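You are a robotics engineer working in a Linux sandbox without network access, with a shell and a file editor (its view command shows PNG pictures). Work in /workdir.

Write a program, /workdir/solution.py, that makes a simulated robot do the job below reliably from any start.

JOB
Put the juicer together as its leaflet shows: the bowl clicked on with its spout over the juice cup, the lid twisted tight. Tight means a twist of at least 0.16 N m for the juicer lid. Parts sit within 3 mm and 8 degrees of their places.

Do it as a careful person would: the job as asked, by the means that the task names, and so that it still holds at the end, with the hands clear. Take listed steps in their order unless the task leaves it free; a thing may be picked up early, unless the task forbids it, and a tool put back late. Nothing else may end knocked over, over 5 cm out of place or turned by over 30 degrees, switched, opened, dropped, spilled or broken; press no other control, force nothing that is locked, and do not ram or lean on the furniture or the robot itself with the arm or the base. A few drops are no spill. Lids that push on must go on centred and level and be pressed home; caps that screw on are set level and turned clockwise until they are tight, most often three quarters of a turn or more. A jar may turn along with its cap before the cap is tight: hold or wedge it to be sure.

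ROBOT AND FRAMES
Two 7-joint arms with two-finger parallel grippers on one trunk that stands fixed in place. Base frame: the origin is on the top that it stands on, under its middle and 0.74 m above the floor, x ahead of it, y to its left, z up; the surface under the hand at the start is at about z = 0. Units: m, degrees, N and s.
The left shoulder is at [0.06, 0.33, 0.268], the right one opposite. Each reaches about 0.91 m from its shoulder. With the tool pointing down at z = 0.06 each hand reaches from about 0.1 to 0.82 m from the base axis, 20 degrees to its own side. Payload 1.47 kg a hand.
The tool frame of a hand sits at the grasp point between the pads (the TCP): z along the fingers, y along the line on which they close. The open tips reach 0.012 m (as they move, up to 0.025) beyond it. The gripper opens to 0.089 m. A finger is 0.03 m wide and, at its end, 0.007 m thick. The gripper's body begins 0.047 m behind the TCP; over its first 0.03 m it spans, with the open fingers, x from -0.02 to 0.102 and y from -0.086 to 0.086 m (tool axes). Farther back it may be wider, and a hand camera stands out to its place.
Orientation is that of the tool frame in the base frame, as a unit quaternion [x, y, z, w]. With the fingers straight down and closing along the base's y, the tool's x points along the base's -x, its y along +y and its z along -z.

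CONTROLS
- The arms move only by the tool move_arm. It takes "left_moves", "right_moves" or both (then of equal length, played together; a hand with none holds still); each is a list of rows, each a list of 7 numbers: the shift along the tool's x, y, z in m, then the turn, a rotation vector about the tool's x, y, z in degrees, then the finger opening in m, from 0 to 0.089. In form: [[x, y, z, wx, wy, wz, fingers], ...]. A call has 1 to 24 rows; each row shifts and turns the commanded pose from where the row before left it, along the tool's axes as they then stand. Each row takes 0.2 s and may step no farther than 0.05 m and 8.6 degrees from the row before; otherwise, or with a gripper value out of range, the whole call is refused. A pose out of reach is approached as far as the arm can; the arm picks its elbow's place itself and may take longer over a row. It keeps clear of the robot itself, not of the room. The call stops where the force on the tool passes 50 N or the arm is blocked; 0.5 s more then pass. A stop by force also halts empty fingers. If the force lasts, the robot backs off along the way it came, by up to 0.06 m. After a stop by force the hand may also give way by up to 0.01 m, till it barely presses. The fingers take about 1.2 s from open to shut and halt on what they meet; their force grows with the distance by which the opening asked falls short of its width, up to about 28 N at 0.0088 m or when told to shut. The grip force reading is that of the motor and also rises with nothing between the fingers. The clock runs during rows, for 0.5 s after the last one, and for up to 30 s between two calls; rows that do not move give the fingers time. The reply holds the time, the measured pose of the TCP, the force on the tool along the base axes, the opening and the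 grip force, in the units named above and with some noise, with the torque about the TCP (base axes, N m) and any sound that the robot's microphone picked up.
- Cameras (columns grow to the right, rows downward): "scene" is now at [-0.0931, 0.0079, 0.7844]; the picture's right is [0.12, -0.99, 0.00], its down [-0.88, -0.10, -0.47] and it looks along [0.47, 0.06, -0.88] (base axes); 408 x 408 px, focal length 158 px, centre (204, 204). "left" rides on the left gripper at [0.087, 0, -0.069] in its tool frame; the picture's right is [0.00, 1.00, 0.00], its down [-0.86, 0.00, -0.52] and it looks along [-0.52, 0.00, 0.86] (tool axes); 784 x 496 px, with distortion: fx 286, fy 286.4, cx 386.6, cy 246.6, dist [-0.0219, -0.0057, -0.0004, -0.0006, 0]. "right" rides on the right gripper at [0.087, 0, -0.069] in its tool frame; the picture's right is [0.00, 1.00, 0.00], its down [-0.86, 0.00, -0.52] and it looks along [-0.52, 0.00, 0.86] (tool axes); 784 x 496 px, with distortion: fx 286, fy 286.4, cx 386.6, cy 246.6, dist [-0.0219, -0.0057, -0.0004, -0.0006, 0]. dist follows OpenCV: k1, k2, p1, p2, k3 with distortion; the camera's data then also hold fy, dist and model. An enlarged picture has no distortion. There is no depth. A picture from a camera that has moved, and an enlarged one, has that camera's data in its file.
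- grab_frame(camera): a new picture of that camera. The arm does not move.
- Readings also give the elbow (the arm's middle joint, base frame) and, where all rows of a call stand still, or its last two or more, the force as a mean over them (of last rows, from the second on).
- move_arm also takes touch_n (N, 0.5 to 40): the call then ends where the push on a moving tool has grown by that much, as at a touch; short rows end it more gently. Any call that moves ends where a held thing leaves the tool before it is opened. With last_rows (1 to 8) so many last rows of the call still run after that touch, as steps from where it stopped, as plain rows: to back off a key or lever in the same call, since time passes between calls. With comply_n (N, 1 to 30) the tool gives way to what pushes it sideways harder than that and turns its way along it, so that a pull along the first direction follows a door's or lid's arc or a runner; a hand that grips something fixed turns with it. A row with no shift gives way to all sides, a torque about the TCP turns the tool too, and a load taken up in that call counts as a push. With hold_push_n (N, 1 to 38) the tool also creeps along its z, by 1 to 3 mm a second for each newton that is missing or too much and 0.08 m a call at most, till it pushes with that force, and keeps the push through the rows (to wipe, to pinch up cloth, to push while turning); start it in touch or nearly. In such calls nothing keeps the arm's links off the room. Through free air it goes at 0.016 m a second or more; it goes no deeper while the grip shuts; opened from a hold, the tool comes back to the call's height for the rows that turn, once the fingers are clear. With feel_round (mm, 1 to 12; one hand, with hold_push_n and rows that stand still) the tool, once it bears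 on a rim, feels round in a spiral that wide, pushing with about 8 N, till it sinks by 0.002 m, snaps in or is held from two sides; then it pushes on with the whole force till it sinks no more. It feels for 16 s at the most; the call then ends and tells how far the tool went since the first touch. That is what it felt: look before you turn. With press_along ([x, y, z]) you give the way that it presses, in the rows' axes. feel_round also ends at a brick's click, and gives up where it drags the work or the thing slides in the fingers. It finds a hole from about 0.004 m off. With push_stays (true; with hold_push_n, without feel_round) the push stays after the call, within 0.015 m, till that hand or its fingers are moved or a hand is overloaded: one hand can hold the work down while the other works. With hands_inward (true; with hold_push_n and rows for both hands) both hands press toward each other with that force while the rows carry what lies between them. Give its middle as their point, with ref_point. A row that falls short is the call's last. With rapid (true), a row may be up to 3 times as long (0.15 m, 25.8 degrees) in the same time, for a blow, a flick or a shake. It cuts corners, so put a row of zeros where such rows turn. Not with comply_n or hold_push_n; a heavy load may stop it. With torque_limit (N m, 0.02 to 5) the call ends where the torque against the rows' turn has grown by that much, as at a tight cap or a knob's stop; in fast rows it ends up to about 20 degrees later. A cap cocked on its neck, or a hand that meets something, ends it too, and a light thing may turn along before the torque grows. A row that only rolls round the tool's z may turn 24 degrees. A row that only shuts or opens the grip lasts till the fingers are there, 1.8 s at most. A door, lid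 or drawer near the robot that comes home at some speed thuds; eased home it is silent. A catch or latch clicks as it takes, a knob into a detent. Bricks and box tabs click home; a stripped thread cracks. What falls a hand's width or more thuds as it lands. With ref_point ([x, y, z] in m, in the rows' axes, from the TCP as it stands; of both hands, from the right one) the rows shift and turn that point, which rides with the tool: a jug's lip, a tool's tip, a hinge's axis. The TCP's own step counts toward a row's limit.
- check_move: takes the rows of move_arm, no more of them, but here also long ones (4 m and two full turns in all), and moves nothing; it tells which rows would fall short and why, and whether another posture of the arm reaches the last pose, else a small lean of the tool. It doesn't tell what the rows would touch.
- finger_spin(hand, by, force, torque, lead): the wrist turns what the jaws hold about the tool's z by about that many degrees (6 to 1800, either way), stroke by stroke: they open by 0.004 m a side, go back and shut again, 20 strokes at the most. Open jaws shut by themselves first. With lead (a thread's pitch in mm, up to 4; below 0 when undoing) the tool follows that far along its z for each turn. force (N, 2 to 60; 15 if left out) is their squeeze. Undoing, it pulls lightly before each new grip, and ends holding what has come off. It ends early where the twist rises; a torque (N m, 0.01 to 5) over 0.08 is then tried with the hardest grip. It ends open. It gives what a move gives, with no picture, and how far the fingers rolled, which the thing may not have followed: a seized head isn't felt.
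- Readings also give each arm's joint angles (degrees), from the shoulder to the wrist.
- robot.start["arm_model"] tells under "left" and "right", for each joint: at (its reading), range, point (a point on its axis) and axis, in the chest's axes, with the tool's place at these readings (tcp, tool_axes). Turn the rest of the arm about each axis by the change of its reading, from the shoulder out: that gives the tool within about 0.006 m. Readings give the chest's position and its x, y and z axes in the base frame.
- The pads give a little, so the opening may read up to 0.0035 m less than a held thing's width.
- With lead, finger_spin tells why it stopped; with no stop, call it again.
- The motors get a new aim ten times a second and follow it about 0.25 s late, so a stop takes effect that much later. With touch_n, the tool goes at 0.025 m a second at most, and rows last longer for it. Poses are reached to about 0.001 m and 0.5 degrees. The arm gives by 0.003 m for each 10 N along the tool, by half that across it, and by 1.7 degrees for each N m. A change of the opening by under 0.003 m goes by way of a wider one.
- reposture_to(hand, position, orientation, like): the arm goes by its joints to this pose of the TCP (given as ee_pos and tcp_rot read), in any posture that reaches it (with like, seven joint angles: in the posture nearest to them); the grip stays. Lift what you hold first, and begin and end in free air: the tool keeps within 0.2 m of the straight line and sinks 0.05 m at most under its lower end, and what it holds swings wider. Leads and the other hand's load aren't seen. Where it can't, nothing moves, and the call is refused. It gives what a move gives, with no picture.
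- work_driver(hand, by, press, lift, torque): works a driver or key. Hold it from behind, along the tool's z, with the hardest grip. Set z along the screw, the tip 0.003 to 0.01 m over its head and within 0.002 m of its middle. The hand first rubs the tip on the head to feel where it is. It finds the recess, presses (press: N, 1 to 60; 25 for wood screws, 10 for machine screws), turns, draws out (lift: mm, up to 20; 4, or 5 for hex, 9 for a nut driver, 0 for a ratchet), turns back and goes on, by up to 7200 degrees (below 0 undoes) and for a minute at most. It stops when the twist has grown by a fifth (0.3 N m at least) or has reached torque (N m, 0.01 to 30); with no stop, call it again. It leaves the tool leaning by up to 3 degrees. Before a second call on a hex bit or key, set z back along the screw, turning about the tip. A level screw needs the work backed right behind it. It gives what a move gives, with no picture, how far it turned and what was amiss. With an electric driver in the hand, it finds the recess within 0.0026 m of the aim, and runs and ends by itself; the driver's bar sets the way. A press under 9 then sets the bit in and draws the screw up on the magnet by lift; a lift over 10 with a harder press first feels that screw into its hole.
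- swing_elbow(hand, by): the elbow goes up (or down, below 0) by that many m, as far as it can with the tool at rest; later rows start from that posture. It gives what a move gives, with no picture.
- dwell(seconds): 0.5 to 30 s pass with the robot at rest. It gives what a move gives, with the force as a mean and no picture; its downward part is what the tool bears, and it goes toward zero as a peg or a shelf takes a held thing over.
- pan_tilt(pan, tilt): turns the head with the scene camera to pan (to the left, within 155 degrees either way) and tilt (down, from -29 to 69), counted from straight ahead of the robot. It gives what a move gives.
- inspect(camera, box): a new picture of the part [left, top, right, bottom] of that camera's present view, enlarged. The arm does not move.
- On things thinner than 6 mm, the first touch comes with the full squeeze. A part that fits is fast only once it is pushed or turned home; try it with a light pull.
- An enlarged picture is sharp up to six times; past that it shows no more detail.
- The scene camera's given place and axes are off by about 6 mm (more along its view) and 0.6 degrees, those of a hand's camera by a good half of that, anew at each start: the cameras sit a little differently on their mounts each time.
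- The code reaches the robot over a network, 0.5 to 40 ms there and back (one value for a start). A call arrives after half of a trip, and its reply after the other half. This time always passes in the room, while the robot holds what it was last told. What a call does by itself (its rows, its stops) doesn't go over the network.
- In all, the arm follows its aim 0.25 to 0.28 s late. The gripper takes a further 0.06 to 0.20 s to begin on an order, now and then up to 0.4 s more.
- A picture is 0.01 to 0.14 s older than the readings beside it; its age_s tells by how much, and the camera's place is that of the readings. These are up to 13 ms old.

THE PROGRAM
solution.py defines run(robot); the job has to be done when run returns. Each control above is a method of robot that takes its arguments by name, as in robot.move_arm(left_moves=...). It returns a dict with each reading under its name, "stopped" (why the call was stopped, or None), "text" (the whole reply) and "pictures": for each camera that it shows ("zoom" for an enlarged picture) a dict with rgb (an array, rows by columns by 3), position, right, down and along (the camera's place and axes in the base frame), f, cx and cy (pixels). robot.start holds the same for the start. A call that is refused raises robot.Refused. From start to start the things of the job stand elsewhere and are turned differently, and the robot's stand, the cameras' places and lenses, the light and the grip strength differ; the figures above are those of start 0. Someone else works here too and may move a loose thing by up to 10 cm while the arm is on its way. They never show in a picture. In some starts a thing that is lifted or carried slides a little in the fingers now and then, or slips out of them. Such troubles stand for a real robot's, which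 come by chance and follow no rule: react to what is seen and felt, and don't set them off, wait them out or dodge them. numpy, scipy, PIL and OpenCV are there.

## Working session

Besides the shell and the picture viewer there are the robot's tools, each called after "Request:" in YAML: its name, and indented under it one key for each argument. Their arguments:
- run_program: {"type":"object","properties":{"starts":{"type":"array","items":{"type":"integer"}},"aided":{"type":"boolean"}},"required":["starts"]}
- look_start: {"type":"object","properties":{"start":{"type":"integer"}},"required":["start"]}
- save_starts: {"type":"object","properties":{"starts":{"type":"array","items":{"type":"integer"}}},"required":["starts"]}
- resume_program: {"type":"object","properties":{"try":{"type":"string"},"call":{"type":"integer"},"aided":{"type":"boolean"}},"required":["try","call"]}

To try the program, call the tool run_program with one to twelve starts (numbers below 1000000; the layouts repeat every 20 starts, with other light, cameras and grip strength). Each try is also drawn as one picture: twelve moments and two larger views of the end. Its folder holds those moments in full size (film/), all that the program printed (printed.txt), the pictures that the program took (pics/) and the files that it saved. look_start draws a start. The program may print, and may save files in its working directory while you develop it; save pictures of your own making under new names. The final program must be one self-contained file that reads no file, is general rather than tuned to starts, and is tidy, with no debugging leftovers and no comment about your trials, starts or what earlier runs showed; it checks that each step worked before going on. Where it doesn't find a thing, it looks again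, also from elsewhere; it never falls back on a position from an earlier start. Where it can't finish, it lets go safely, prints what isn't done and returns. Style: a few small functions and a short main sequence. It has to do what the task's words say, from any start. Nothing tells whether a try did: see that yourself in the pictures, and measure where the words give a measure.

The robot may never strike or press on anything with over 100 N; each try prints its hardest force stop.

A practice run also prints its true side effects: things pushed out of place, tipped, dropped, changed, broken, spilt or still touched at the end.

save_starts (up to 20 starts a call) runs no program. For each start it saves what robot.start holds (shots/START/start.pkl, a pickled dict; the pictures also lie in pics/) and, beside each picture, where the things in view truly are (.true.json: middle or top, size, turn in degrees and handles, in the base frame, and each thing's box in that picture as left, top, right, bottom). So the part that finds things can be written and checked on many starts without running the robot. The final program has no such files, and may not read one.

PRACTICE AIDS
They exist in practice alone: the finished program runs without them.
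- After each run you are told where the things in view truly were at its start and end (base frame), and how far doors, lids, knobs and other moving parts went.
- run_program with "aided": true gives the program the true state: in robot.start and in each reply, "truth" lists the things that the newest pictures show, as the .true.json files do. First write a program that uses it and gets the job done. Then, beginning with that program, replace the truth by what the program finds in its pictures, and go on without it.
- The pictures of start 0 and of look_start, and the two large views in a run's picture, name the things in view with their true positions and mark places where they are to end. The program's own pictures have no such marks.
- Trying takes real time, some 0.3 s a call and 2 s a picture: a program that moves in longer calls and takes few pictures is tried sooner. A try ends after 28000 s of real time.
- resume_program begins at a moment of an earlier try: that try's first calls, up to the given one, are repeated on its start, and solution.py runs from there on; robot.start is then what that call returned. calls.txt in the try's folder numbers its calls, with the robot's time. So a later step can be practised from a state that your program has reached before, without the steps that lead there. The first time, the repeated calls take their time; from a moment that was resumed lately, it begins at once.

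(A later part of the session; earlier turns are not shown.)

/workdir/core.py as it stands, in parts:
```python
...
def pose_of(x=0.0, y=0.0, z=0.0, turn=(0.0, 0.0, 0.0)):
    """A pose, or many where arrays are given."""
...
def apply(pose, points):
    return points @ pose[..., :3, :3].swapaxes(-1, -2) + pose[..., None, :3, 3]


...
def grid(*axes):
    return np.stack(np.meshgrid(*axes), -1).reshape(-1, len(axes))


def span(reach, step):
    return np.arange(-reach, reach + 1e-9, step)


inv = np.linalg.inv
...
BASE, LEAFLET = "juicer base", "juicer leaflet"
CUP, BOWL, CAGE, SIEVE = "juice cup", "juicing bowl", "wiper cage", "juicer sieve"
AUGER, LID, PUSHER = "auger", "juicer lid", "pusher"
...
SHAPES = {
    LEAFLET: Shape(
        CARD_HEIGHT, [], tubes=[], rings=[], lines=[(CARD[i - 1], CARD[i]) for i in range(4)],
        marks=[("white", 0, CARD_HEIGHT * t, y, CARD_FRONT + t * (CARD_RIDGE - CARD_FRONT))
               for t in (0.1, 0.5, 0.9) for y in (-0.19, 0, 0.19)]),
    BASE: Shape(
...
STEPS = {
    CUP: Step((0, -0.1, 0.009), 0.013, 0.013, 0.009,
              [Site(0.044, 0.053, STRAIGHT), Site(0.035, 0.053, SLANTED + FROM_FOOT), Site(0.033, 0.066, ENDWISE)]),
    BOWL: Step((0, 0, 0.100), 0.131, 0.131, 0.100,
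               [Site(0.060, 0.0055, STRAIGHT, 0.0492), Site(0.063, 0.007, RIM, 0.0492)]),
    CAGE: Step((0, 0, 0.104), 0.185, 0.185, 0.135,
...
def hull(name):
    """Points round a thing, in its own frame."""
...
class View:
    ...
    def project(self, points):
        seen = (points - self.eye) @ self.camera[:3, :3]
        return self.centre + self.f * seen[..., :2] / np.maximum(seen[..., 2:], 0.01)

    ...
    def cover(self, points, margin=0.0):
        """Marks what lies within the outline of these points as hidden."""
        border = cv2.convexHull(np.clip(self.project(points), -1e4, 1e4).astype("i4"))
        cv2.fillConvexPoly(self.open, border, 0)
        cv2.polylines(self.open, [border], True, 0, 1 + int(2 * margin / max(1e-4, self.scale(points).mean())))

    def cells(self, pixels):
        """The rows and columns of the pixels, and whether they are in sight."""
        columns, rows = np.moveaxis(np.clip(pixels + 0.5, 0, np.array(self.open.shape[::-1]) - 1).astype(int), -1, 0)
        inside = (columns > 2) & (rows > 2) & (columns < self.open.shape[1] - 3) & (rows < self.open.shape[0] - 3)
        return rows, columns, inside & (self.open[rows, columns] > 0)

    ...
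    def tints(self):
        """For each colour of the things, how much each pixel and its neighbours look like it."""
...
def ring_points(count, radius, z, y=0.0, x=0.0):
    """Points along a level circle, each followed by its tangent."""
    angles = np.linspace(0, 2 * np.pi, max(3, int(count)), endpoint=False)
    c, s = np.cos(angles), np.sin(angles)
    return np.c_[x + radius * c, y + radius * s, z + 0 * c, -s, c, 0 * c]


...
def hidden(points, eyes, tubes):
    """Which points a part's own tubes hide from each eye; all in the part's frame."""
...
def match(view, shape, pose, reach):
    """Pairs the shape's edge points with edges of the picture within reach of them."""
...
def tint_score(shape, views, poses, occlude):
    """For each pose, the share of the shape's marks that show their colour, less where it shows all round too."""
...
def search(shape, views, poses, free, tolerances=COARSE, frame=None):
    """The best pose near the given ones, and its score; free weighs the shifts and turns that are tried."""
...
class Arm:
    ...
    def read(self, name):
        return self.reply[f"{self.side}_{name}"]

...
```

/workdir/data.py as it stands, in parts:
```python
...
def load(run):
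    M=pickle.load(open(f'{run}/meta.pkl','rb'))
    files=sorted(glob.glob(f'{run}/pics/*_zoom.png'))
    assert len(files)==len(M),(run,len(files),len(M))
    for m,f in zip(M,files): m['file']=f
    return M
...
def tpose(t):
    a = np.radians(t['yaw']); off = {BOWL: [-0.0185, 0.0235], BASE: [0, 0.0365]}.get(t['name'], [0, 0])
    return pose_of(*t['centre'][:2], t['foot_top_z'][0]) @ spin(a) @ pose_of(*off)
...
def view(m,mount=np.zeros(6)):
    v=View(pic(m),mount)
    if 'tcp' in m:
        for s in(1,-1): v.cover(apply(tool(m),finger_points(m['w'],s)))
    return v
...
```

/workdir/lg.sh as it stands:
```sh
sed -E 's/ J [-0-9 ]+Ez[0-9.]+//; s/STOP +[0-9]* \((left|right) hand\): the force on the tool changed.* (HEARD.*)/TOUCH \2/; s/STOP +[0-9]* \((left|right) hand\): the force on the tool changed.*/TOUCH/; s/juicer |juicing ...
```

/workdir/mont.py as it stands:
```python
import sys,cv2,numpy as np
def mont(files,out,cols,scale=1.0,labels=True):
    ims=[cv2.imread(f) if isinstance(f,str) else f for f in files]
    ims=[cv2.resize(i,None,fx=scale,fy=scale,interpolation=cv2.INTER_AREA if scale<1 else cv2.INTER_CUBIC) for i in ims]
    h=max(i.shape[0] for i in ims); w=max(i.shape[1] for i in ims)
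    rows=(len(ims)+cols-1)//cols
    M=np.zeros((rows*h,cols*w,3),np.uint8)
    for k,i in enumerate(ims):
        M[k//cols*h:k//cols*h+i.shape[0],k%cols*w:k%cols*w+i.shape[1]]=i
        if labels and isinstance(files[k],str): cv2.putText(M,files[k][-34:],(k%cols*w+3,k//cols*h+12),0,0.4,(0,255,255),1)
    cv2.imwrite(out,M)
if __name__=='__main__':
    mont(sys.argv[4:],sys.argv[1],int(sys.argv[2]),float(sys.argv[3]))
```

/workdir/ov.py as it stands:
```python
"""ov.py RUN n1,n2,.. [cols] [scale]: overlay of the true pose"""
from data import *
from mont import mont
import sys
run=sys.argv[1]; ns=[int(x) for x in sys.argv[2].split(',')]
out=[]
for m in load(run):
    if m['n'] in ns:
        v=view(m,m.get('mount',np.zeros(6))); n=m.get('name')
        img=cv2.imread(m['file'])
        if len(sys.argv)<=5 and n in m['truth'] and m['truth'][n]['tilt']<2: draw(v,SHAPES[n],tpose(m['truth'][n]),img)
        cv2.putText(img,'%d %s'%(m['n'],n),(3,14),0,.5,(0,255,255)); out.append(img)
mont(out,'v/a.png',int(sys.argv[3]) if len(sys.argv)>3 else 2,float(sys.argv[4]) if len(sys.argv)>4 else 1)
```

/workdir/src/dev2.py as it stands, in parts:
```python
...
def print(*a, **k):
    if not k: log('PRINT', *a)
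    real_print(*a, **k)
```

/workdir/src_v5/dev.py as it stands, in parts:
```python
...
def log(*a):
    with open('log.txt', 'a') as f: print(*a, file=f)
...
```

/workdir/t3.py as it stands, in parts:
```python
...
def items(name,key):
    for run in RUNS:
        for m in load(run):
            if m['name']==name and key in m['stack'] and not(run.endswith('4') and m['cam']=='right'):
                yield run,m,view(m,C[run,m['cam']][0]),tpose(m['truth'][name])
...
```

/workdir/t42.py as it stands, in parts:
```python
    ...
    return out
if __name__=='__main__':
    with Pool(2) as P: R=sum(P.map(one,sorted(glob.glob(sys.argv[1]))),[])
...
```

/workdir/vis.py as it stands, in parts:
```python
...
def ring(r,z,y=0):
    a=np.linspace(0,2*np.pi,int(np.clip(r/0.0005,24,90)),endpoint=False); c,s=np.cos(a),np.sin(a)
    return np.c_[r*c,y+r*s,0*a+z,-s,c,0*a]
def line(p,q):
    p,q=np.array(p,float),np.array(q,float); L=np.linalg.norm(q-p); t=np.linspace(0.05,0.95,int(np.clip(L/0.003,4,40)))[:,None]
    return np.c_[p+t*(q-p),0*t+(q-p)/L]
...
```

```bash
cd /workdir; W=160 bash lg.sh runs/037_start80 | grep -E "pusher|PRINT" | head -20; echo; W=170 bash lg.sh runs/037_start78 | awk '/PLAN auger/{f=1} f{print; n++} n>32{exit}'
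```

```text
  FIND pusher None 0.54 (196.9 508.3 -0.8 y127 t0.0) d(-5.1 -0.7 -4.8) !! Tt0
    EXAM pusher 0.71 (197.9 508.0 1.3 y-23 t0.0) d(-4.1 -1.0 -2.7) !! Tt0
PRINT the cup is in place
PRINT the bowl is in place
PRINT the cage is in place
PRINT the sieve has left the fingers; trying again
  FIND pusher 0 0.27 (200.2 507.2 1.3 y44 t0.0) d(-1.8 -1.8 -2.7) !! Tt0
    EXAM pusher 0.33 (201.0 507.6 2.9 y-72 t0.0) d(-1.0 -1.4 -1.1) Tt0
  FIND pusher 0.17 0.26 (200.1 507.3 0.9 y44 t0.0) d(-1.9 -1.7 -3.1) !! Tt0
    EXAM pusher 0.33 (197.8 507.7 -0.8 y-180 t0.0) d(-4.2 -1.3 -4.8) !! Tt0
  FIND pusher 0.17 0.20 (207.6 496.1 20.8 y112 t85.0) d(11.9 24.4 -17.8) !! Tt0
    EXAM pusher 0.31 (199.2 507.6 1.3 y25 t0.0) d(-2.8 -1.4 -2.7) !! Tt0
  FIND pusher 0.17 0.10 (195.3 502.8 74.4 y27 t180.0) d(-6.7 -6.2 -5.6) !! Tt0
  FIND pusher 0.17 0.18 (222.1 631.6 69.7 y111 t138.2) d(-5.0 125.7 -0.6) !! Tt0
  FIND pusher None 0.50 (207.0 -228.5 -0.6 y173 t0.0) d(5.0 -737.5 -4.6) !! Tt0
    EXAM pusher 0.42 (249.0 -243.9 73.7 y139 t153.8) d(30.5 -749.8 -2.4) !! Tt0
  FIND pusher None 0.37 (522.1 59.7 21.3 y42 t85.0) d(357.7 -445.2 -17.4) !! Tt0
    EXAM pusher 0.46 (522.4 48.2 21.5 y27 t79.8) d(357.8 -460.4 -13.8) !! Tt0
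PRINT the sieve is in place
PRINT the auger is in place

PLAN auger right 0 (290.3 -435.0 2.8 y-178 t0.0) lean 0
166 308s r pick>travel (346.8 45.0 235.6 y170 t0.4) F [0.1, 1.1, -1.2] Tz 0.0 w43.0  
167 313s r pick>travel (286.6 -433.7 164.7 y-99 t0.0) F [0.2, 0.1, 0.3] Tz 0.02 w43.0  
168 314s r pick>travel>lift_elbow (286.5 -433.8 164.3 y-99 t0.2) F [-0.5, -0.3, -0.6] Tz 0.01 w43.0  
169 315s r pick>travel (290.6 -435.8 165.3 y-98 t0.0) F [0.5, -0.2, 0.6] Tz 0.01 w43.0  
  SIGHT auger (292.7 -428.8 -0.1 y-178 t0.0) d(-0.3 0.2 -0.1) Tt0 0.88 6
171 317s r pick (293.1 -429.2 161.3 y-98 t0.0) F [0.1, -0.2, 0.2] Tz 0.0 w43.0  
172 319s r pick (294.8 -429.7 126.3 y-98 t0.1) F [-0.9, 0.1, 0.1] Tz -0.02 w43.0  
173 321s r pick (294.0 -428.2 91.3 y-98 t0.1) F [-0.3, -0.4, 0.2] Tz -0.04 w43.0  
174 322s r pick>fingers (294.0 -428.2 91.2 y-98 t0.2) F [-0.6, -0.5, 0.2] Tz -0.01 w18.1  
175 323s r  (294.4 -428.2 112.9 y-98 t0.1) F [0.6, 0.3, -0.2] Tz 0.03 w18.1  
  LOAD auger (293.5 -428.8 21.8 y-178 t0.2) d(-0.5 0.3 -0.2) Tt0 0.82 53 slid 1.5
177 325s r lower>size_up>travel (295.0 -427.8 142.0 y-98 t0.2) F [-0.1, -0.1, -0.3] Tz 0.04 w4.6  
PRINT the auger has left the fingers; trying again
178 327s r let_go>fingers (294.9 -427.8 141.8 y-98 t0.2) F [-0.3, 0.1, -0.3] Tz 0.0 w23.0  HEARD thud, thud
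179 328s r let_go>fingers (294.9 -427.8 141.8 y-98 t0.2) F [0.5, -0.2, 0.6] Tz -0.02 w32.9  
180 329s r let_go (294.3 -430.1 200.3 y-98 t0.1) F [0.8, 0.4, 0.3] Tz -0.04 w32.9  
181 332s r survey>overview>park>travel (431.6 -300.5 417.3 y180 t7.9) F [-0.4, 0.4, 1.0] Tz -0.01 w32.9  
  FIND auger 0 0.02 (282.8 -412.2 -0.9 y168 t0.0) d(147.8 230.8 753.1) !! Tt83
  FIND auger 0.17 0.03 (311.2 -393.1 1.2 y-72 t0.0) d(176.2 249.9 755.2) !! Tt83
  FIND auger 0.17 0.02 (344.6 -406.1 23.0 y-75 t84.0) d(248.3 235.5 742.1) !! Tt83
  FIND auger 0.17 0.00 (472.7 -463.2 78.3 y0 t180.0) d(337.7 179.8 754.3) !! Tt83
  FIND auger 0.17 -0.04 (198.0 -379.9 17.4 y105 t57.4) d(35.1 280.3 753.4) !! Tt83
  FIND auger None 0.14 (225.1 683.9 1.7 y-93 t0.0) d(90.1 1326.9 755.7) !! Tt83
  FIND auger None 0.20 (250.7 686.7 22.6 y-117 t84.0) d(77.5 1336.8 741.7) !! Tt83
  FIND auger None 0.12 (276.8 699.5 79.1 y-133 t180.0) d(141.8 1342.5 755.1) !! Tt83
  FIND auger None 0.16 (241.8 671.3 54.8 y-109 t139.6) d(89.8 1333.0 740.1) !! Tt83
186 344s l survey>overview>park>travel (300.3 280.7 423.2 y180 t7.8) F [0.1, -0.3, -0.3] Tz -0.01 w21.7  
188 346s r survey>overview>park>travel (297.2 -120.2 421.0 y180 t8.1) F [0.9, 0.4, 0.5] Tz 0.03 w32.9  
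189 347s r survey>overview>park>travel>lift_elbow (297.4 -120.5 420.7 y-180 t8.1) F [0.1, -0.4, 0.6] Tz 0.04 w32.9  
  FIND auger 0 0.01 (299.3 -435.0 -1.8 y-164 t0.0) d(164.3 208.0 752.2) !! Tt83
  FIND pusher 0 0.47 (289.9 548.4 -0.5 y167 t0.0) d(-1.1 1.4 -4.5) !! Tt0
    EXAM pusher 0.68 (289.9 548.0 0.4 y79 t0.0) d(-1.1 1.0 -3.6) !! Tt0
```

```bash
cd /workdir; W=160 bash lg.sh runs/037_start82 | grep -vE "FIND|EXAM|survey" | awk '/PLAN cup/{f=1} f{print; n++} n>60{exit}' | cut -c1-130
```

```text
PLAN cup left 0 (240.8 551.0 1.5 y-53 t0.0) lean 0
68 153s l pick>travel (242.9 550.4 140.9 y-132 t0.1) F [-0.1, 0.9, 0.1] Tz 0.03 w78.0  
69 154s l pick>travel>lift_elbow (242.8 550.3 140.7 y-132 t0.1) F [-0.4, 0.3, 0.4] Tz -0.02 w78.0  
  SIGHT cup (243.9 544.7 3.9 y-53 t0.0) d(-0.1 -0.3 -0.1) Tt0 0.95 7
71 156s l pick (245.3 544.2 139.7 y-133 t0.1) F [0.3, 0.0, 0.3] Tz -0.01 w78.0  
72 157s l pick (244.0 545.5 105.6 y-132 t0.0) F [0.1, -0.6, 0.0] Tz -0.01 w78.0  
73 159s l pick (244.3 545.5 70.2 y-132 t0.0) F [-0.5, 0.3, -0.1] Tz 0.03 w78.0  
74 161s l pick>fingers (244.2 545.5 70.2 y-132 t0.1) F [-0.2, -0.1, -0.3] Tz -0.03 w53.0  
75 162s l  (244.9 545.6 90.6 y-132 t0.1) F [0.1, 0.6, -0.8] Tz 0.01 w53.0  
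  LOAD cup (244.4 545.0 24.3 y-52 t0.1) d(0.4 0.0 0.3) Tt0 0.93 3 slid 1.0
77 164s l lower>size_up>travel (245.0 545.5 116.5 y-132 t0.1) F [-0.3, -0.1, 0.0] Tz -0.03 w53.0  
78 167s l lower>size_up>travel (217.8 290.6 227.1 y-167 t0.2) F [0.8, 0.0, -0.7] Tz 0.03 w53.0  
79 168s l lower>size_up>travel>lift_elbow (217.9 290.9 227.0 y-167 t0.4) F [-0.7, -1.4, -0.2] Tz -0.04 w53.0  
  JUICER True d(-0.3 0.2 0.0) dy0.3 Tt0 0.89 3
81 173s l lower>travel (367.1 259.8 114.8 y-167 t0.4) F [0.5, -0.5, 0.4] Tz -0.02 w53.0  
82 174s l lower>travel (367.8 259.4 108.4 y-167 t0.3) F [-0.8, -0.7, 0.2] Tz 0.01 w53.0  
  LOAD cup (366.7 258.9 42.5 y-87 t0.3) d(-0.2 0.0 0.5) Tt0 0.89 3 slid 0.6
84 176s l lower (369.0 260.0 87.8 y-167 t0.5) F [-0.9, -0.4, -1.4] Tz 0.04 w53.0  
  LOAD cup (368.8 260.0 21.5 y-87 t0.3) d(0.6 -0.1 -0.5) Tt0 0.93 3 slid 0.7
86 177s l lower (368.2 259.4 84.2 y-167 t0.0) F [-0.6, 0.8, -0.9] Tz 0.01 w53.0  
87 178s l lower (368.4 259.4 76.9 y-167 t0.1) F [1.4, -1.2, 0.3] Tz 0.0 w53.0  
88 179s l lower (368.5 259.6 75.1 y-167 t0.0) F [-0.3, 0.3, 0.6] Tz 0.02 w53.0 TOUCH
89 180s l let_go>fingers (368.5 259.6 75.1 y-167 t0.0) F [-0.1, -0.6, 0.6] Tz -0.01 w59.6  
90 182s l let_go>fingers (368.5 259.6 75.0 y-167 t0.0) F [0.2, -0.7, 0.1] Tz -0.02 w69.1  
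91 183s l let_go (368.0 259.1 135.2 y-167 t0.1) F [-0.1, 0.2, 0.9] Tz 0.01 w69.1  
  ON cup False [0.76] 0.93 3
93 184s l check>see_on_juicer>travel (368.0 259.2 148.8 y-167 t0.5) F [0.0, -0.8, -0.3] Tz -0.02 w69.1  
94 185s l check>see_on_juicer>travel (367.0 258.9 148.7 y-146 t0.1) F [-0.3, -0.2, -0.2] Tz -0.01 w69.1  
  ON cup False [0.58] 0.93 3
PLAN cup left 0 (276.7 266.2 21.9 y-77 t45.2) lean 10
200 314s l pick>travel (277.5 348.1 153.8 y93 t35.2) F [0.0, -0.6, 0.7] Tz 0.02 w77.8  
201 315s l pick>travel (276.2 350.9 126.1 y94 t35.1) F [1.9, 0.0, 0.5] Tz 0.01 w77.8  
  FAIL sight the cup is not where it was [0.13, 0.23, 0.29] 0.29
PRINT the cup is not where it was; trying again
203 317s l let_go (273.9 385.3 176.8 y94 t35.0) F [0.3, 0.3, 0.5] Tz -0.01 w77.8  
PLAN cup left 0 (271.7 261.1 27.4 y55 t45.2) lean 10
232 356s l pick>travel (276.9 346.0 163.5 y113 t36.5) F [1.1, 0.1, 0.5] Tz -0.01 w77.8  
233 356s l pick>travel (278.3 346.5 131.6 y113 t36.6) F [0.0, -0.2, 0.9] Tz 0.01 w77.8  
  FAIL sight the cup is not where it was [0.15, 0.21, 0.37] 0.37
PRINT the cup is not where it was; trying again
235 358s l let_go (281.2 380.2 180.5 y113 t36.1) F [0.5, 0.0, 0.3] Tz 0.0 w77.8  
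PLAN cup left 0 (271.7 261.1 27.4 y55 t45.2) lean 0
270 401s l pick>travel (271.5 357.7 158.5 y75 t45.1) F [0.6, -0.3, 0.2] Tz 0.03 w77.8  
271 402s l pick>travel (270.8 359.3 123.6 y75 t45.2) F [0.2, 0.0, 0.4] Tz -0.03 w77.8  
  FAIL sight the cup is not where it was [0.2, 0.27, 0.33] 0.33
PRINT the cup is not where it was; trying again
273 404s l let_go (271.8 401.1 164.8 y75 t44.9) F [-0.2, 0.2, -0.3] Tz -0.03 w77.8  
PLAN cup left 0 (261.0 262.1 26.4 y-138 t45.2) lean 10
306 445s l pick>travel (268.6 345.4 161.6 y-69 t36.3) F [-0.2, 0.0, 0.0] Tz -0.03 w77.8  
307 445s l pick>travel (267.3 345.6 130.7 y-70 t36.2) F [-0.3, -0.7, -0.8] Tz 0.02 w77.8  
  FAIL sight the cup is not where it was [0.25, 0.21, 0.41] 0.41
PRINT the cup is not where it was; trying again
309 447s l let_go (270.5 381.3 179.8 y-69 t36.1) F [-0.1, 0.7, -0.2] Tz 0.05 w77.8  
PLAN cup left 0 (261.0 262.1 26.4 y-138 t45.2) lean 10
342 488s l pick>travel (261.9 344.6 153.4 y-88 t35.1) F [0.1, -0.2, 0.3] Tz 0.03 w77.8  
343 489s l pick>travel (261.8 345.5 131.8 y-88 t35.2) F [-0.4, -0.1, -0.2] Tz -0.02 w77.8  
  FAIL sight the cup is not where it was [0.28, 0.44, 0.48] 0.48
PRINT the cup is not where it was; trying again
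345 491s l let_go (262.4 379.0 179.9 y-88 t35.1) F [-0.8, 0.2, -0.2] Tz -0.02 w77.8  
PLAN cup left 0 (261.0 262.1 26.4 y-138 t45.2) lean 10
378 534s l pick>travel (274.6 349.9 172.3 y139 t39.8) F [-0.4, 0.2, 0.0] Tz -0.02 w77.8  
```

```bash
cd /workdir; python - <<'EOF'
import pickle
M=pickle.load(open('runs/037_start82/meta.pkl','rb'))
print([(m['n'],m['stack'].split('>')[-3]) for m in M if 'see_on' in m['stack']][:14])
M=pickle.load(open('runs/037_start80/meta.pkl','rb'))
print([(m['n'],m['cam'],m['stack'].split('>')[-4:-1][0]) for m in M if m.get('name')=='pusher' and 'examine' in m['stack']][:24])
EOF
```

```text
[(92, 'see_on_juicer'), (95, 'see_on_juicer'), (479, 'see_on_juicer'), (481, 'see_on_juicer')]
[(25, 'left', 'recognise'), (26, 'right', 'recognise'), (149, 'left', 'recognise'), (150, 'right', 'recognise'), (157, 'left', 'recognise'), (158, 'right', 'recognise'), (159, 'left', 'recognise'), (160, 'right', 'recognise'), (167, 'left', 'recognise'), (168, 'right', 'recognise'), (169, 'left', 'recognise'), (170, 'right', 'recognise'), (269, 'left', 'recognise'), (270, 'right', 'recognise')]
```

```bash
cd /workdir; python ov.py runs/037_start82 92,95,479,481 2 0.7; cp v/a.png v/b.png; python ov.py runs/037_start80 25,149,167,168,169,170 3 0.55 x
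```

```text
(no output)
```

View /workdir/v/b.png

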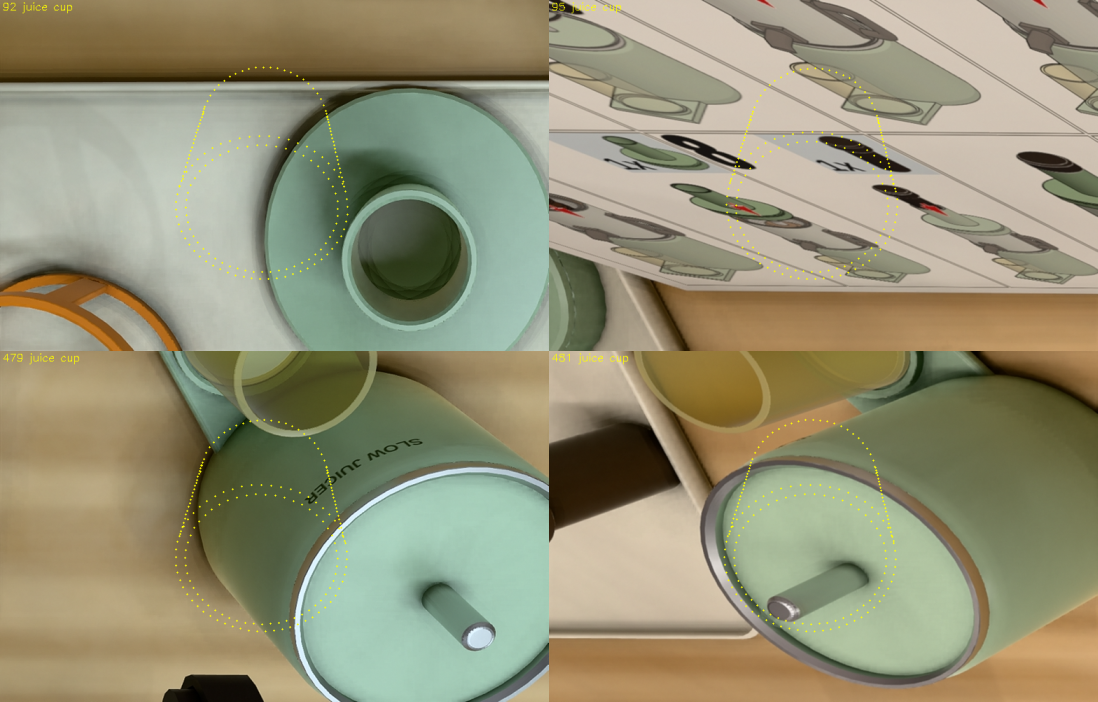

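View /workdir/v/a.png

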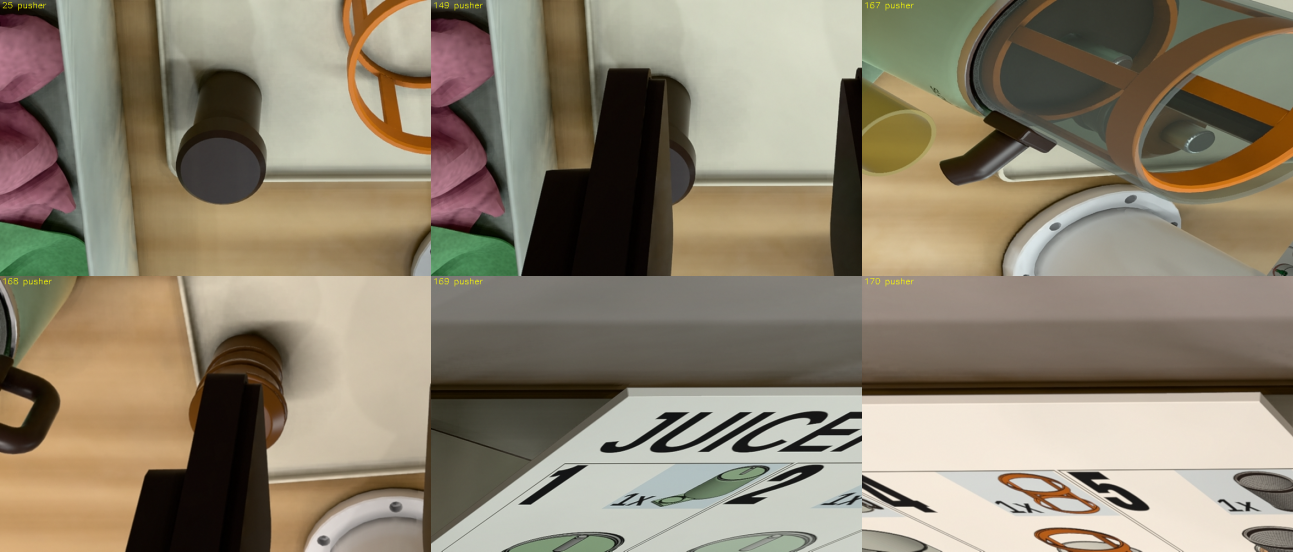

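```bash
cd /workdir; sed -i "s#files=sorted(glob.glob(f'{run}/pics/\*_zoom.png'))#files=sorted(glob.glob(f'{run}/pics/*_zoom.png'),key=lambda f:int(f.split('/')[-1].split('_')[0]))#" data.py; python ov.py runs/037_start82 76,92,95,479 2 0.7; cat > t43.py <<'EOF'
from data import *
for m in load('runs/037_start82'):
    if m['n'] in (76,83,85,92,95,479,481,70):
        v=view(m,m['mount']); p=tpose(m['truth'][CUP])
        pts=np.vstack([ring_points(3 + 100 * ring[0], *ring)[:, :3] for _, *ring in SHAPES[CUP].marks])
        r,c,s=v.cells(v.project(apply(p,pts))); im=v.image**2+0.02
        warm,yel=np.log(im[...,0]/im[...,1]),np.log(im[...,1]/im[...,2])
        halo=ring_points(10,0.055,0)[:,:3]
        r2,c2,s2=v.cells(v.project(apply(p,np.array([[0,0,.033]]))+halo@v.camera[:3,:3].T))
        print(m['n'],tint_score(SHAPES[CUP],[v],p[None],True).round(2),'tint',v.tints['yellow'][r,c][s].mean().round(2),'warm',np.median(warm[r,c][s]).round(2),'yel',np.median(yel[r,c][s]).round(2),'halo',(v.tints['yellow'][r2,c2]*s2).round(1))
EOF
python t43.py
```

```text
70 [0.49] tint 0.89 warm 0.03 yel 0.53 halo [0.  0.  0.1 1.  0.8 0.9 0.  0.  0.  0. ]
76 [0.51] tint 1.0 warm 0.05 yel 0.83 halo [0.  0.  0.9 1.  0.  1.  0.  0.  0.  0. ]
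83 [0.32] tint 0.89 warm 0.03 yel 0.81 halo [1.  0.  0.  0.3 0.  1.  0.8 1.  0.  1. ]
85 [0.31] tint 0.91 warm 0.03 yel 0.81 halo [0.8 0.  0.  0.7 0.  0.9 0.9 1.  0.  0.8]
92 [0.21] tint 0.72 warm 0.0 yel 0.53 halo [1.  0.  0.  0.7 1.  1.  1.  0.8 0.  1. ]
95 [0.1] tint 0.54 warm -0.01 yel 0.47 halo [0.8 0.8 0.  0.  1.  0.9 0.9 1.  1.  1. ]
479 [0.1] tint 0.54 warm -0.01 yel 0.48 halo [0.9 0.9 0.  0.  1.  0.8 0.9 1.  1.  1. ]
481 [0.09] tint 0.54 warm -0.01 yel 0.48 halo [0.9 0.9 0.  0.  1.  0.8 0.8 1.  1.  1. ]
```

View /workdir/v/a.png

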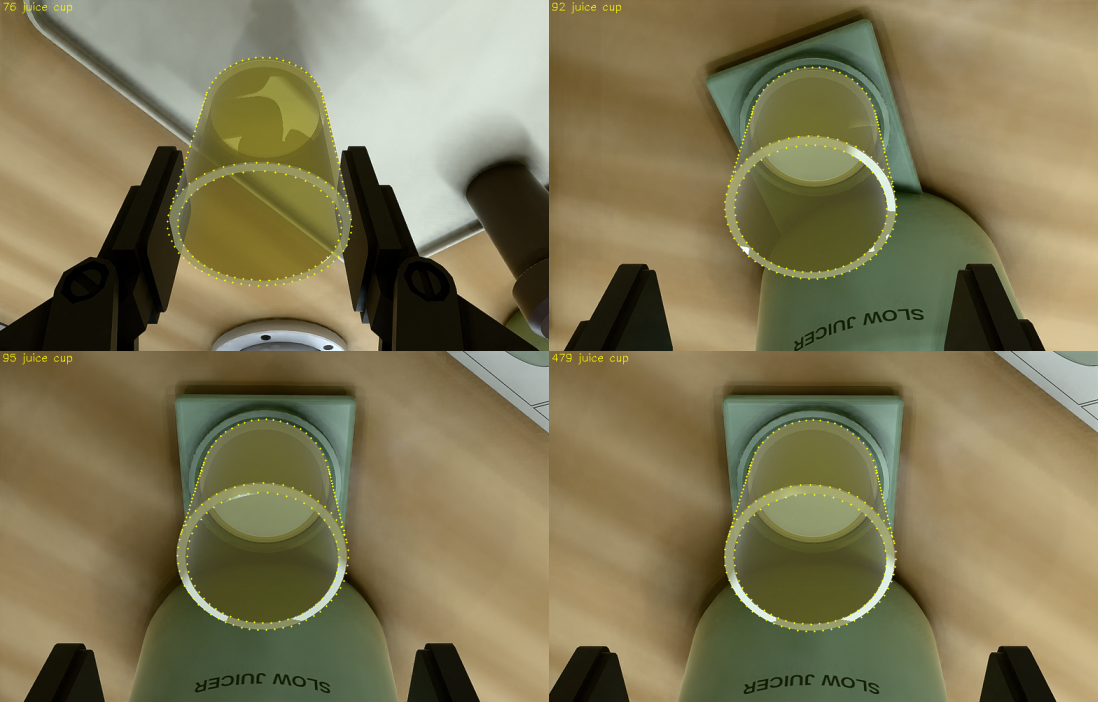

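```bash
cd /workdir; cat > t44.py <<'EOF'
from data import *
import sys
from multiprocessing import Pool
def wy(px): 
    px=np.median(px.reshape(-1,3),0)+0.02; return np.log(px[0]/px[1]),np.log(px[1]/px[2])
def white(v):
    im=(v.image**2)[v.open>0]; lo=im.min(1); ok=im.max(1)<0.97
    return np.median(im[ok&(lo>=np.percentile(lo[ok],95))],0)
def one(run):
    try: M=load(run)
    except Exception: return []
    out=[]; W={}
    for m in M:
        if 'overview' in m['stack'] and m['cam'] not in W:
            v=view(m); W[m['cam']]=white(v)
            t=m['truth'].get(BASE)
            P=apply(pose_of(*m['truth'][LEAFLET]['centre'][:2]),grid(np.arange(-.36,-.14,.02),span(.14,.02),[0])) if LEAFLET in m['truth'] else None
            if P is not None:
                r,c,s=v.cells(v.project(P)); 
                if s.sum()>20: out.append((run,m['cam'],'wood',*wy(W[m['cam']]),*wy((v.image**2)[r,c][s])))
        if 'sight' in m['stack'] and m['cam'] in W and m['name'] in m['truth'] and m['truth'][m['name']]['tilt']<2:
            n=m['name']; v=view(m,m['mount']); p=tpose(m['truth'][n]); sh=SHAPES[n]
            pts=np.vstack([ring_points(3 + 100 * ring[0], *ring)[:, :3] for _, *ring in sh.marks])
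            r,c,s=v.cells(v.project(apply(p,pts))); s&=~hidden(pts,apply(inv(p),v.eye[None])[0],sh.tubes)
            if s.sum()>4: out.append((run,m['cam'],n,*wy(W[m['cam']]),*wy((v.image**2)[r,c][s])))
    return out
if __name__=='__main__':
    with Pool(2) as P: R=sum(P.map(one,sorted(glob.glob('runs/03[2-7]*'))),[])
    pickle.dump(R,open('cast.pkl','wb'))
    for n in ['wood',BASE,CUP,LID,CAGE,AUGER]:
        a=np.array([r[3:] for r in R if r[2]==n])
        print(n,len(a),'white',a[:,:2].mean(0).round(2),a[:,:2].std(0).round(3),'raw',a[:,2:].mean(0).round(2),a[:,2:].std(0).round(3),'bal',(a[:,2:]-a[:,:2]).mean(0).round(2),(a[:,2:]-a[:,:2]).std(0).round(3),
          'slope',[np.polyfit(a[:,i],a[:,2+i],1)[0].round(2) for i in (0,1)], 'rng',a[:,2:].min(0).round(2),a[:,2:].max(0).round(2))
    print([np.round(r[3:],2) for r in R if 'start82' in r[0] and r[2]=='wood'])
EOF
python t44.py
```

```text
wood 168 white [0.04 0.06] [0.036 0.04 ] raw [0.17 0.36] [0.052 0.042] bal [0.12 0.3 ] [0.035 0.03 ] slope [np.float64(1.07), np.float64(0.79)] rng [0.03 0.27] [0.29 0.46]
juicer base 456 white [0.05 0.08] [0.037 0.034] raw [-0.09  0.19] [0.055 0.052] bal [-0.13  0.11] [0.038 0.04 ] slope [np.float64(1.08), np.float64(0.97)] rng [-0.22  0.07] [0.15 0.41]
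juice cup 72 white [0.04 0.06] [0.045 0.04 ] raw [0.12 0.58] [0.06 0.17] bal [0.09 0.52] [0.033 0.175] slope [np.float64(1.12), np.float64(0.01)] rng [-0.11  0.22] [0.29 0.92]
juicer lid 55 white [0.05 0.07] [0.036 0.034] raw [-0.1   0.22] [0.049 0.044] bal [-0.15  0.15] [0.024 0.025] slope [np.float64(1.2), np.float64(1.07)] rng [-0.2   0.13] [0.   0.36]
wiper cage 55 white [0.05 0.07] [0.037 0.034] raw [0.65 1.59] [0.061 0.233] bal [0.6  1.52] [0.044 0.229] slope [np.float64(1.18), np.float64(1.31)] rng [0.49 1.16] [0.81 2.13]
auger 60 white [0.05 0.08] [0.033 0.029] raw [0.46 1.07] [0.08  0.227] bal [0.42 0.99] [0.072 0.226] slope [np.float64(1.04), np.float64(0.64)] rng [0.26 0.36] [0.61 1.6 ]
[array([0.14, 0.13, 0.28, 0.44], dtype=float32), array([-0.05,  0.  ,  0.05,  0.3 ], dtype=float32), array([0.07, 0.1 , 0.23, 0.37], dtype=float32)]
```

```bash
cd /workdir; ls runs/037_start82/pics | head -8; cat > t45.py <<'EOF'
from data import *
import os
R=pickle.load(open('cast.pkl','rb'))
def cast(f,q):
    im=cv2.blur(cv2.imread(f)[...,::-1].astype('f4')/255,(3,3)).reshape(-1,3); im=im[im.max(1)<0.97]; lo=im.min(1)
    px=np.median(im[lo>=np.percentile(lo,q)],0)+0.02
    return np.log(px[0]/px[1]),np.log(px[1]/px[2])
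for q in (85,90,95,98):
    C={}
    for r in R:
        if r[:2] not in C: C[r[:2]]=cast(f'{r[0]}/pics/000_{r[1]}.png',q)
    print(q,np.mean(list(C.values()),0))
    for n in ['wood',BASE,CUP,LID]:
        a=np.array([(*C[r[:2]],*r[5:]) for r in R if r[2]==n]); b=a[:,2:]-a[:,:2]
        print('  ',n,b.mean(0).round(2),b.std(0).round(3),b.min(0).round(2),b.max(0).round(2))
EOF
python t45.py
```

```text
000_left.json
000_left.png
000_right.json
000_right.png
000_scene.json
000_scene.png
011_zoom.json
011_zoom.png
85 [0.037  0.0627]
   wood [0.13 0.3 ] [0.035 0.043] [0.03 0.22] [0.19 0.39]
   juicer base [-0.13  0.1 ] [0.038 0.041] [-0.18  0.02] [0.12 0.28]
   juice cup [0.09 0.49] [0.033 0.175] [-0.07  0.13] [0.18 0.9 ]
   juicer lid [-0.15  0.13] [0.025 0.027] [-0.2   0.08] [-0.09  0.19]
90 [0.0362 0.0577]
   wood [0.13 0.3 ] [0.036 0.041] [0.02 0.23] [0.18 0.39]
   juicer base [-0.13  0.1 ] [0.039 0.04 ] [-0.19  0.02] [0.13 0.29]
   juice cup [0.09 0.5 ] [0.033 0.175] [-0.07  0.13] [0.17 0.9 ]
   juicer lid [-0.15  0.14] [0.027 0.029] [-0.2   0.09] [-0.07  0.22]
95 [0.0338 0.0509]
   wood [0.13 0.31] [0.037 0.037] [0.03 0.23] [0.19 0.4 ]
   juicer base [-0.13  0.11] [0.039 0.04 ] [-0.19  0.03] [0.14 0.3 ]
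   juice cup [0.09 0.51] [0.034 0.175] [-0.06  0.16] [0.18 0.91]
   juicer lid [-0.14  0.15] [0.027 0.029] [-0.2   0.09] [-0.08  0.24]
98 [0.0317 0.0484]
   wood [0.13 0.31] [0.038 0.035] [0.03 0.23] [0.22 0.41]
   juicer base [-0.12  0.12] [0.041 0.04 ] [-0.18  0.03] [0.13 0.32]
   juice cup [0.1  0.52] [0.039 0.172] [-0.06  0.17] [0.2  0.91]
   juicer lid [-0.14  0.15] [0.034 0.03 ] [-0.2   0.05] [-0.05  0.24]
```

```bash
cd /workdir; cat > t46.py <<'EOF'
from data import *
from multiprocessing import Pool
def cast(f):
    im=cv2.blur(cv2.imread(f)[...,::-1].astype('f4')/255,(3,3)).reshape(-1,3); im=im[im.max(1)<0.97]; lo=im.min(1)
    px=np.median(im[lo>=np.percentile(lo,90)],0)
    return np.array([1.037,1,.944])*px.mean()/px
def one(run):
    try: M=load(run)
    except Exception: return []
    B={c:cast(f'{run}/pics/000_{c}.png') for c in('left','right','scene')}; out=[]; k=0
    for m in M:
        t=m['truth'].get(CUP)
        kind='on' if 'see_on' in m['stack'] and m['name']==CUP else 'exam' if 'examine' in m['stack'] and m['name']==CUP and not m.get('mounted') else 'over' if 'overview' in m['stack'] and m['n']<20 else None
        if not kind or not t or t['tilt']>2 or m['n']>130: continue
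        v=view(m,m.get('mount',np.zeros(6)) if kind=='on' else np.zeros(6)); im=v.image**2*B[m['cam']]+0.02
        f=np.dstack([np.log(im[...,0]/im[...,1]),np.log(im[...,1]/im[...,2])]); p=tpose(t)
        pts=np.vstack([ring_points(30, *ring)[:, :3] for _, *ring in SHAPES[CUP].marks])*[.8,.8,1]
        r,c,s=v.cells(v.project(apply(p,pts))); s&=~hidden(pts/[.8,.8,1],apply(inv(p),v.eye[None])[0],SHAPES[CUP].tubes)
        if kind!='over' and s.any(): out.append((run,kind,f[r,c][s]))
        if kind=='over' and LEAFLET in m['truth']:
            P=apply(pose_of(*m['truth'][LEAFLET]['centre'][:2]),grid(np.arange(-.4,-.11,.01),span(.2,.01),[0]))
            for n,t in m['truth'].items():
                if n in STEPS or n==BASE: v.cover(apply(tpose(t),hull(n)),0.015)
            r,c,s=v.cells(v.project(P)); out.append((run,'wood',f[r,c][s]))
    return out
if __name__=='__main__':
    with Pool(2) as P: R=sum(P.map(one,sorted(glob.glob('runs/03[2-7]*'))),[])
    pickle.dump(R,open('cupcol.pkl','wb'))
    img=np.full((600,600,3),255,'u1')
    for kind,col in(('wood',(0,0,255)),('exam',(0,160,0)),('on',(255,0,0))):
        a=np.vstack([r[2] for r in R if r[1]==kind]); a=a[np.random.permutation(len(a))[:5000]]
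        for w,y in a: cv2.circle(img,(int(200+w*800),int(550-y*500)),1,col,-1)
    for w in(-.1,0,.1,.2,.3): cv2.line(img,(int(200+w*800),0),(int(200+w*800),600),(180,180,180))
    for y in(0,.2,.4,.6,.8): cv2.line(img,(0,int(550-y*500)),(600,int(550-y*500)),(180,180,180))
    cv2.imwrite('v/a.png',img)
EOF
python t46.py
```

```text
(no output)
```

View /workdir/v/a.png

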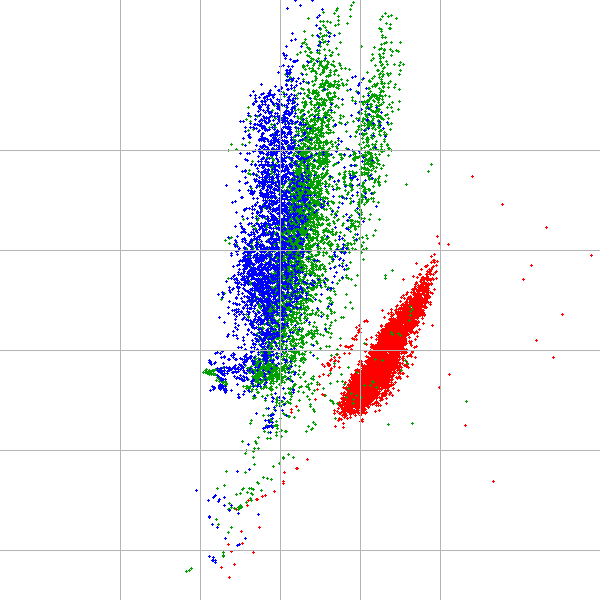

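```bash
cd /workdir; cat > t47.py <<'EOF'
import re,glob
tip={'cup':66,'bowl':85,'cage':87,'sieve':90,'auger':92,'lid':62,'pusher':85}
rows=[]
for f in sorted(glob.glob('runs/0[23]*/log.txt')):
    L=open(f).read().split('\n')
    site=None
    for i,l in enumerate(L):
        if l.startswith('PLAN'): site=re.search(r'(left|right) (\d)',l)[2]
        m=re.match(r'PRINT the (?:\w+ )?(\w+) has left',l)
        if m and site=='0':
            p=next(x for x in L[i::-1] if re.match(r'\d+ \d+s',x)); z=float(re.search(r'\([-\d.]+ [-\d.]+ ([-\d.]+)',p)[1]); st=p.split()[3]
            n=next((x for x in L[i:] if x.startswith('PLAN') or 'is in place' in x or 'Not done' in x),'')
            t=re.search(r' t([\d.]+)\)',n)
            rows.append((m[1],round(z-tip[m[1]]),st[-22:],'in' if 'in place' in n else 'lost' if not t else 'up' if float(t[1])<20 else 'DOWN',f[5:-8]))
for r in sorted(rows): print(*r)
EOF
python t47.py | column -c 200 | head -50
```

```text
bash: column: command not found
Exception ignored on flushing sys.stdout:
BrokenPipeError: [Errno 32] Broken pipe
```

```bash
cd /workdir; python t47.py | awk '{k=$1; a[k]=a[k] " " $2 ":" $(NF-1)} END{for(k in a) print k, a[k]}'; python t47.py | awk '{print $3}' | sort | uniq -c
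```

```text
sieve  39:up 49:DOWN 49:up 50:up 50:up 65:up 161:DOWN
lid  97:up
auger  24:up 28:up 50:DOWN 50:lost 50:up 67:up
cup  39:DOWN 39:up 48:up 76:up
pusher  27:up 46:up 50:up 100:DOWN 267:DOWN
cage  94:up
bowl  52:up 67:up 122:up 128:up 184:DOWN
     24 lower>size_up>travel
      5 lower>travel
```

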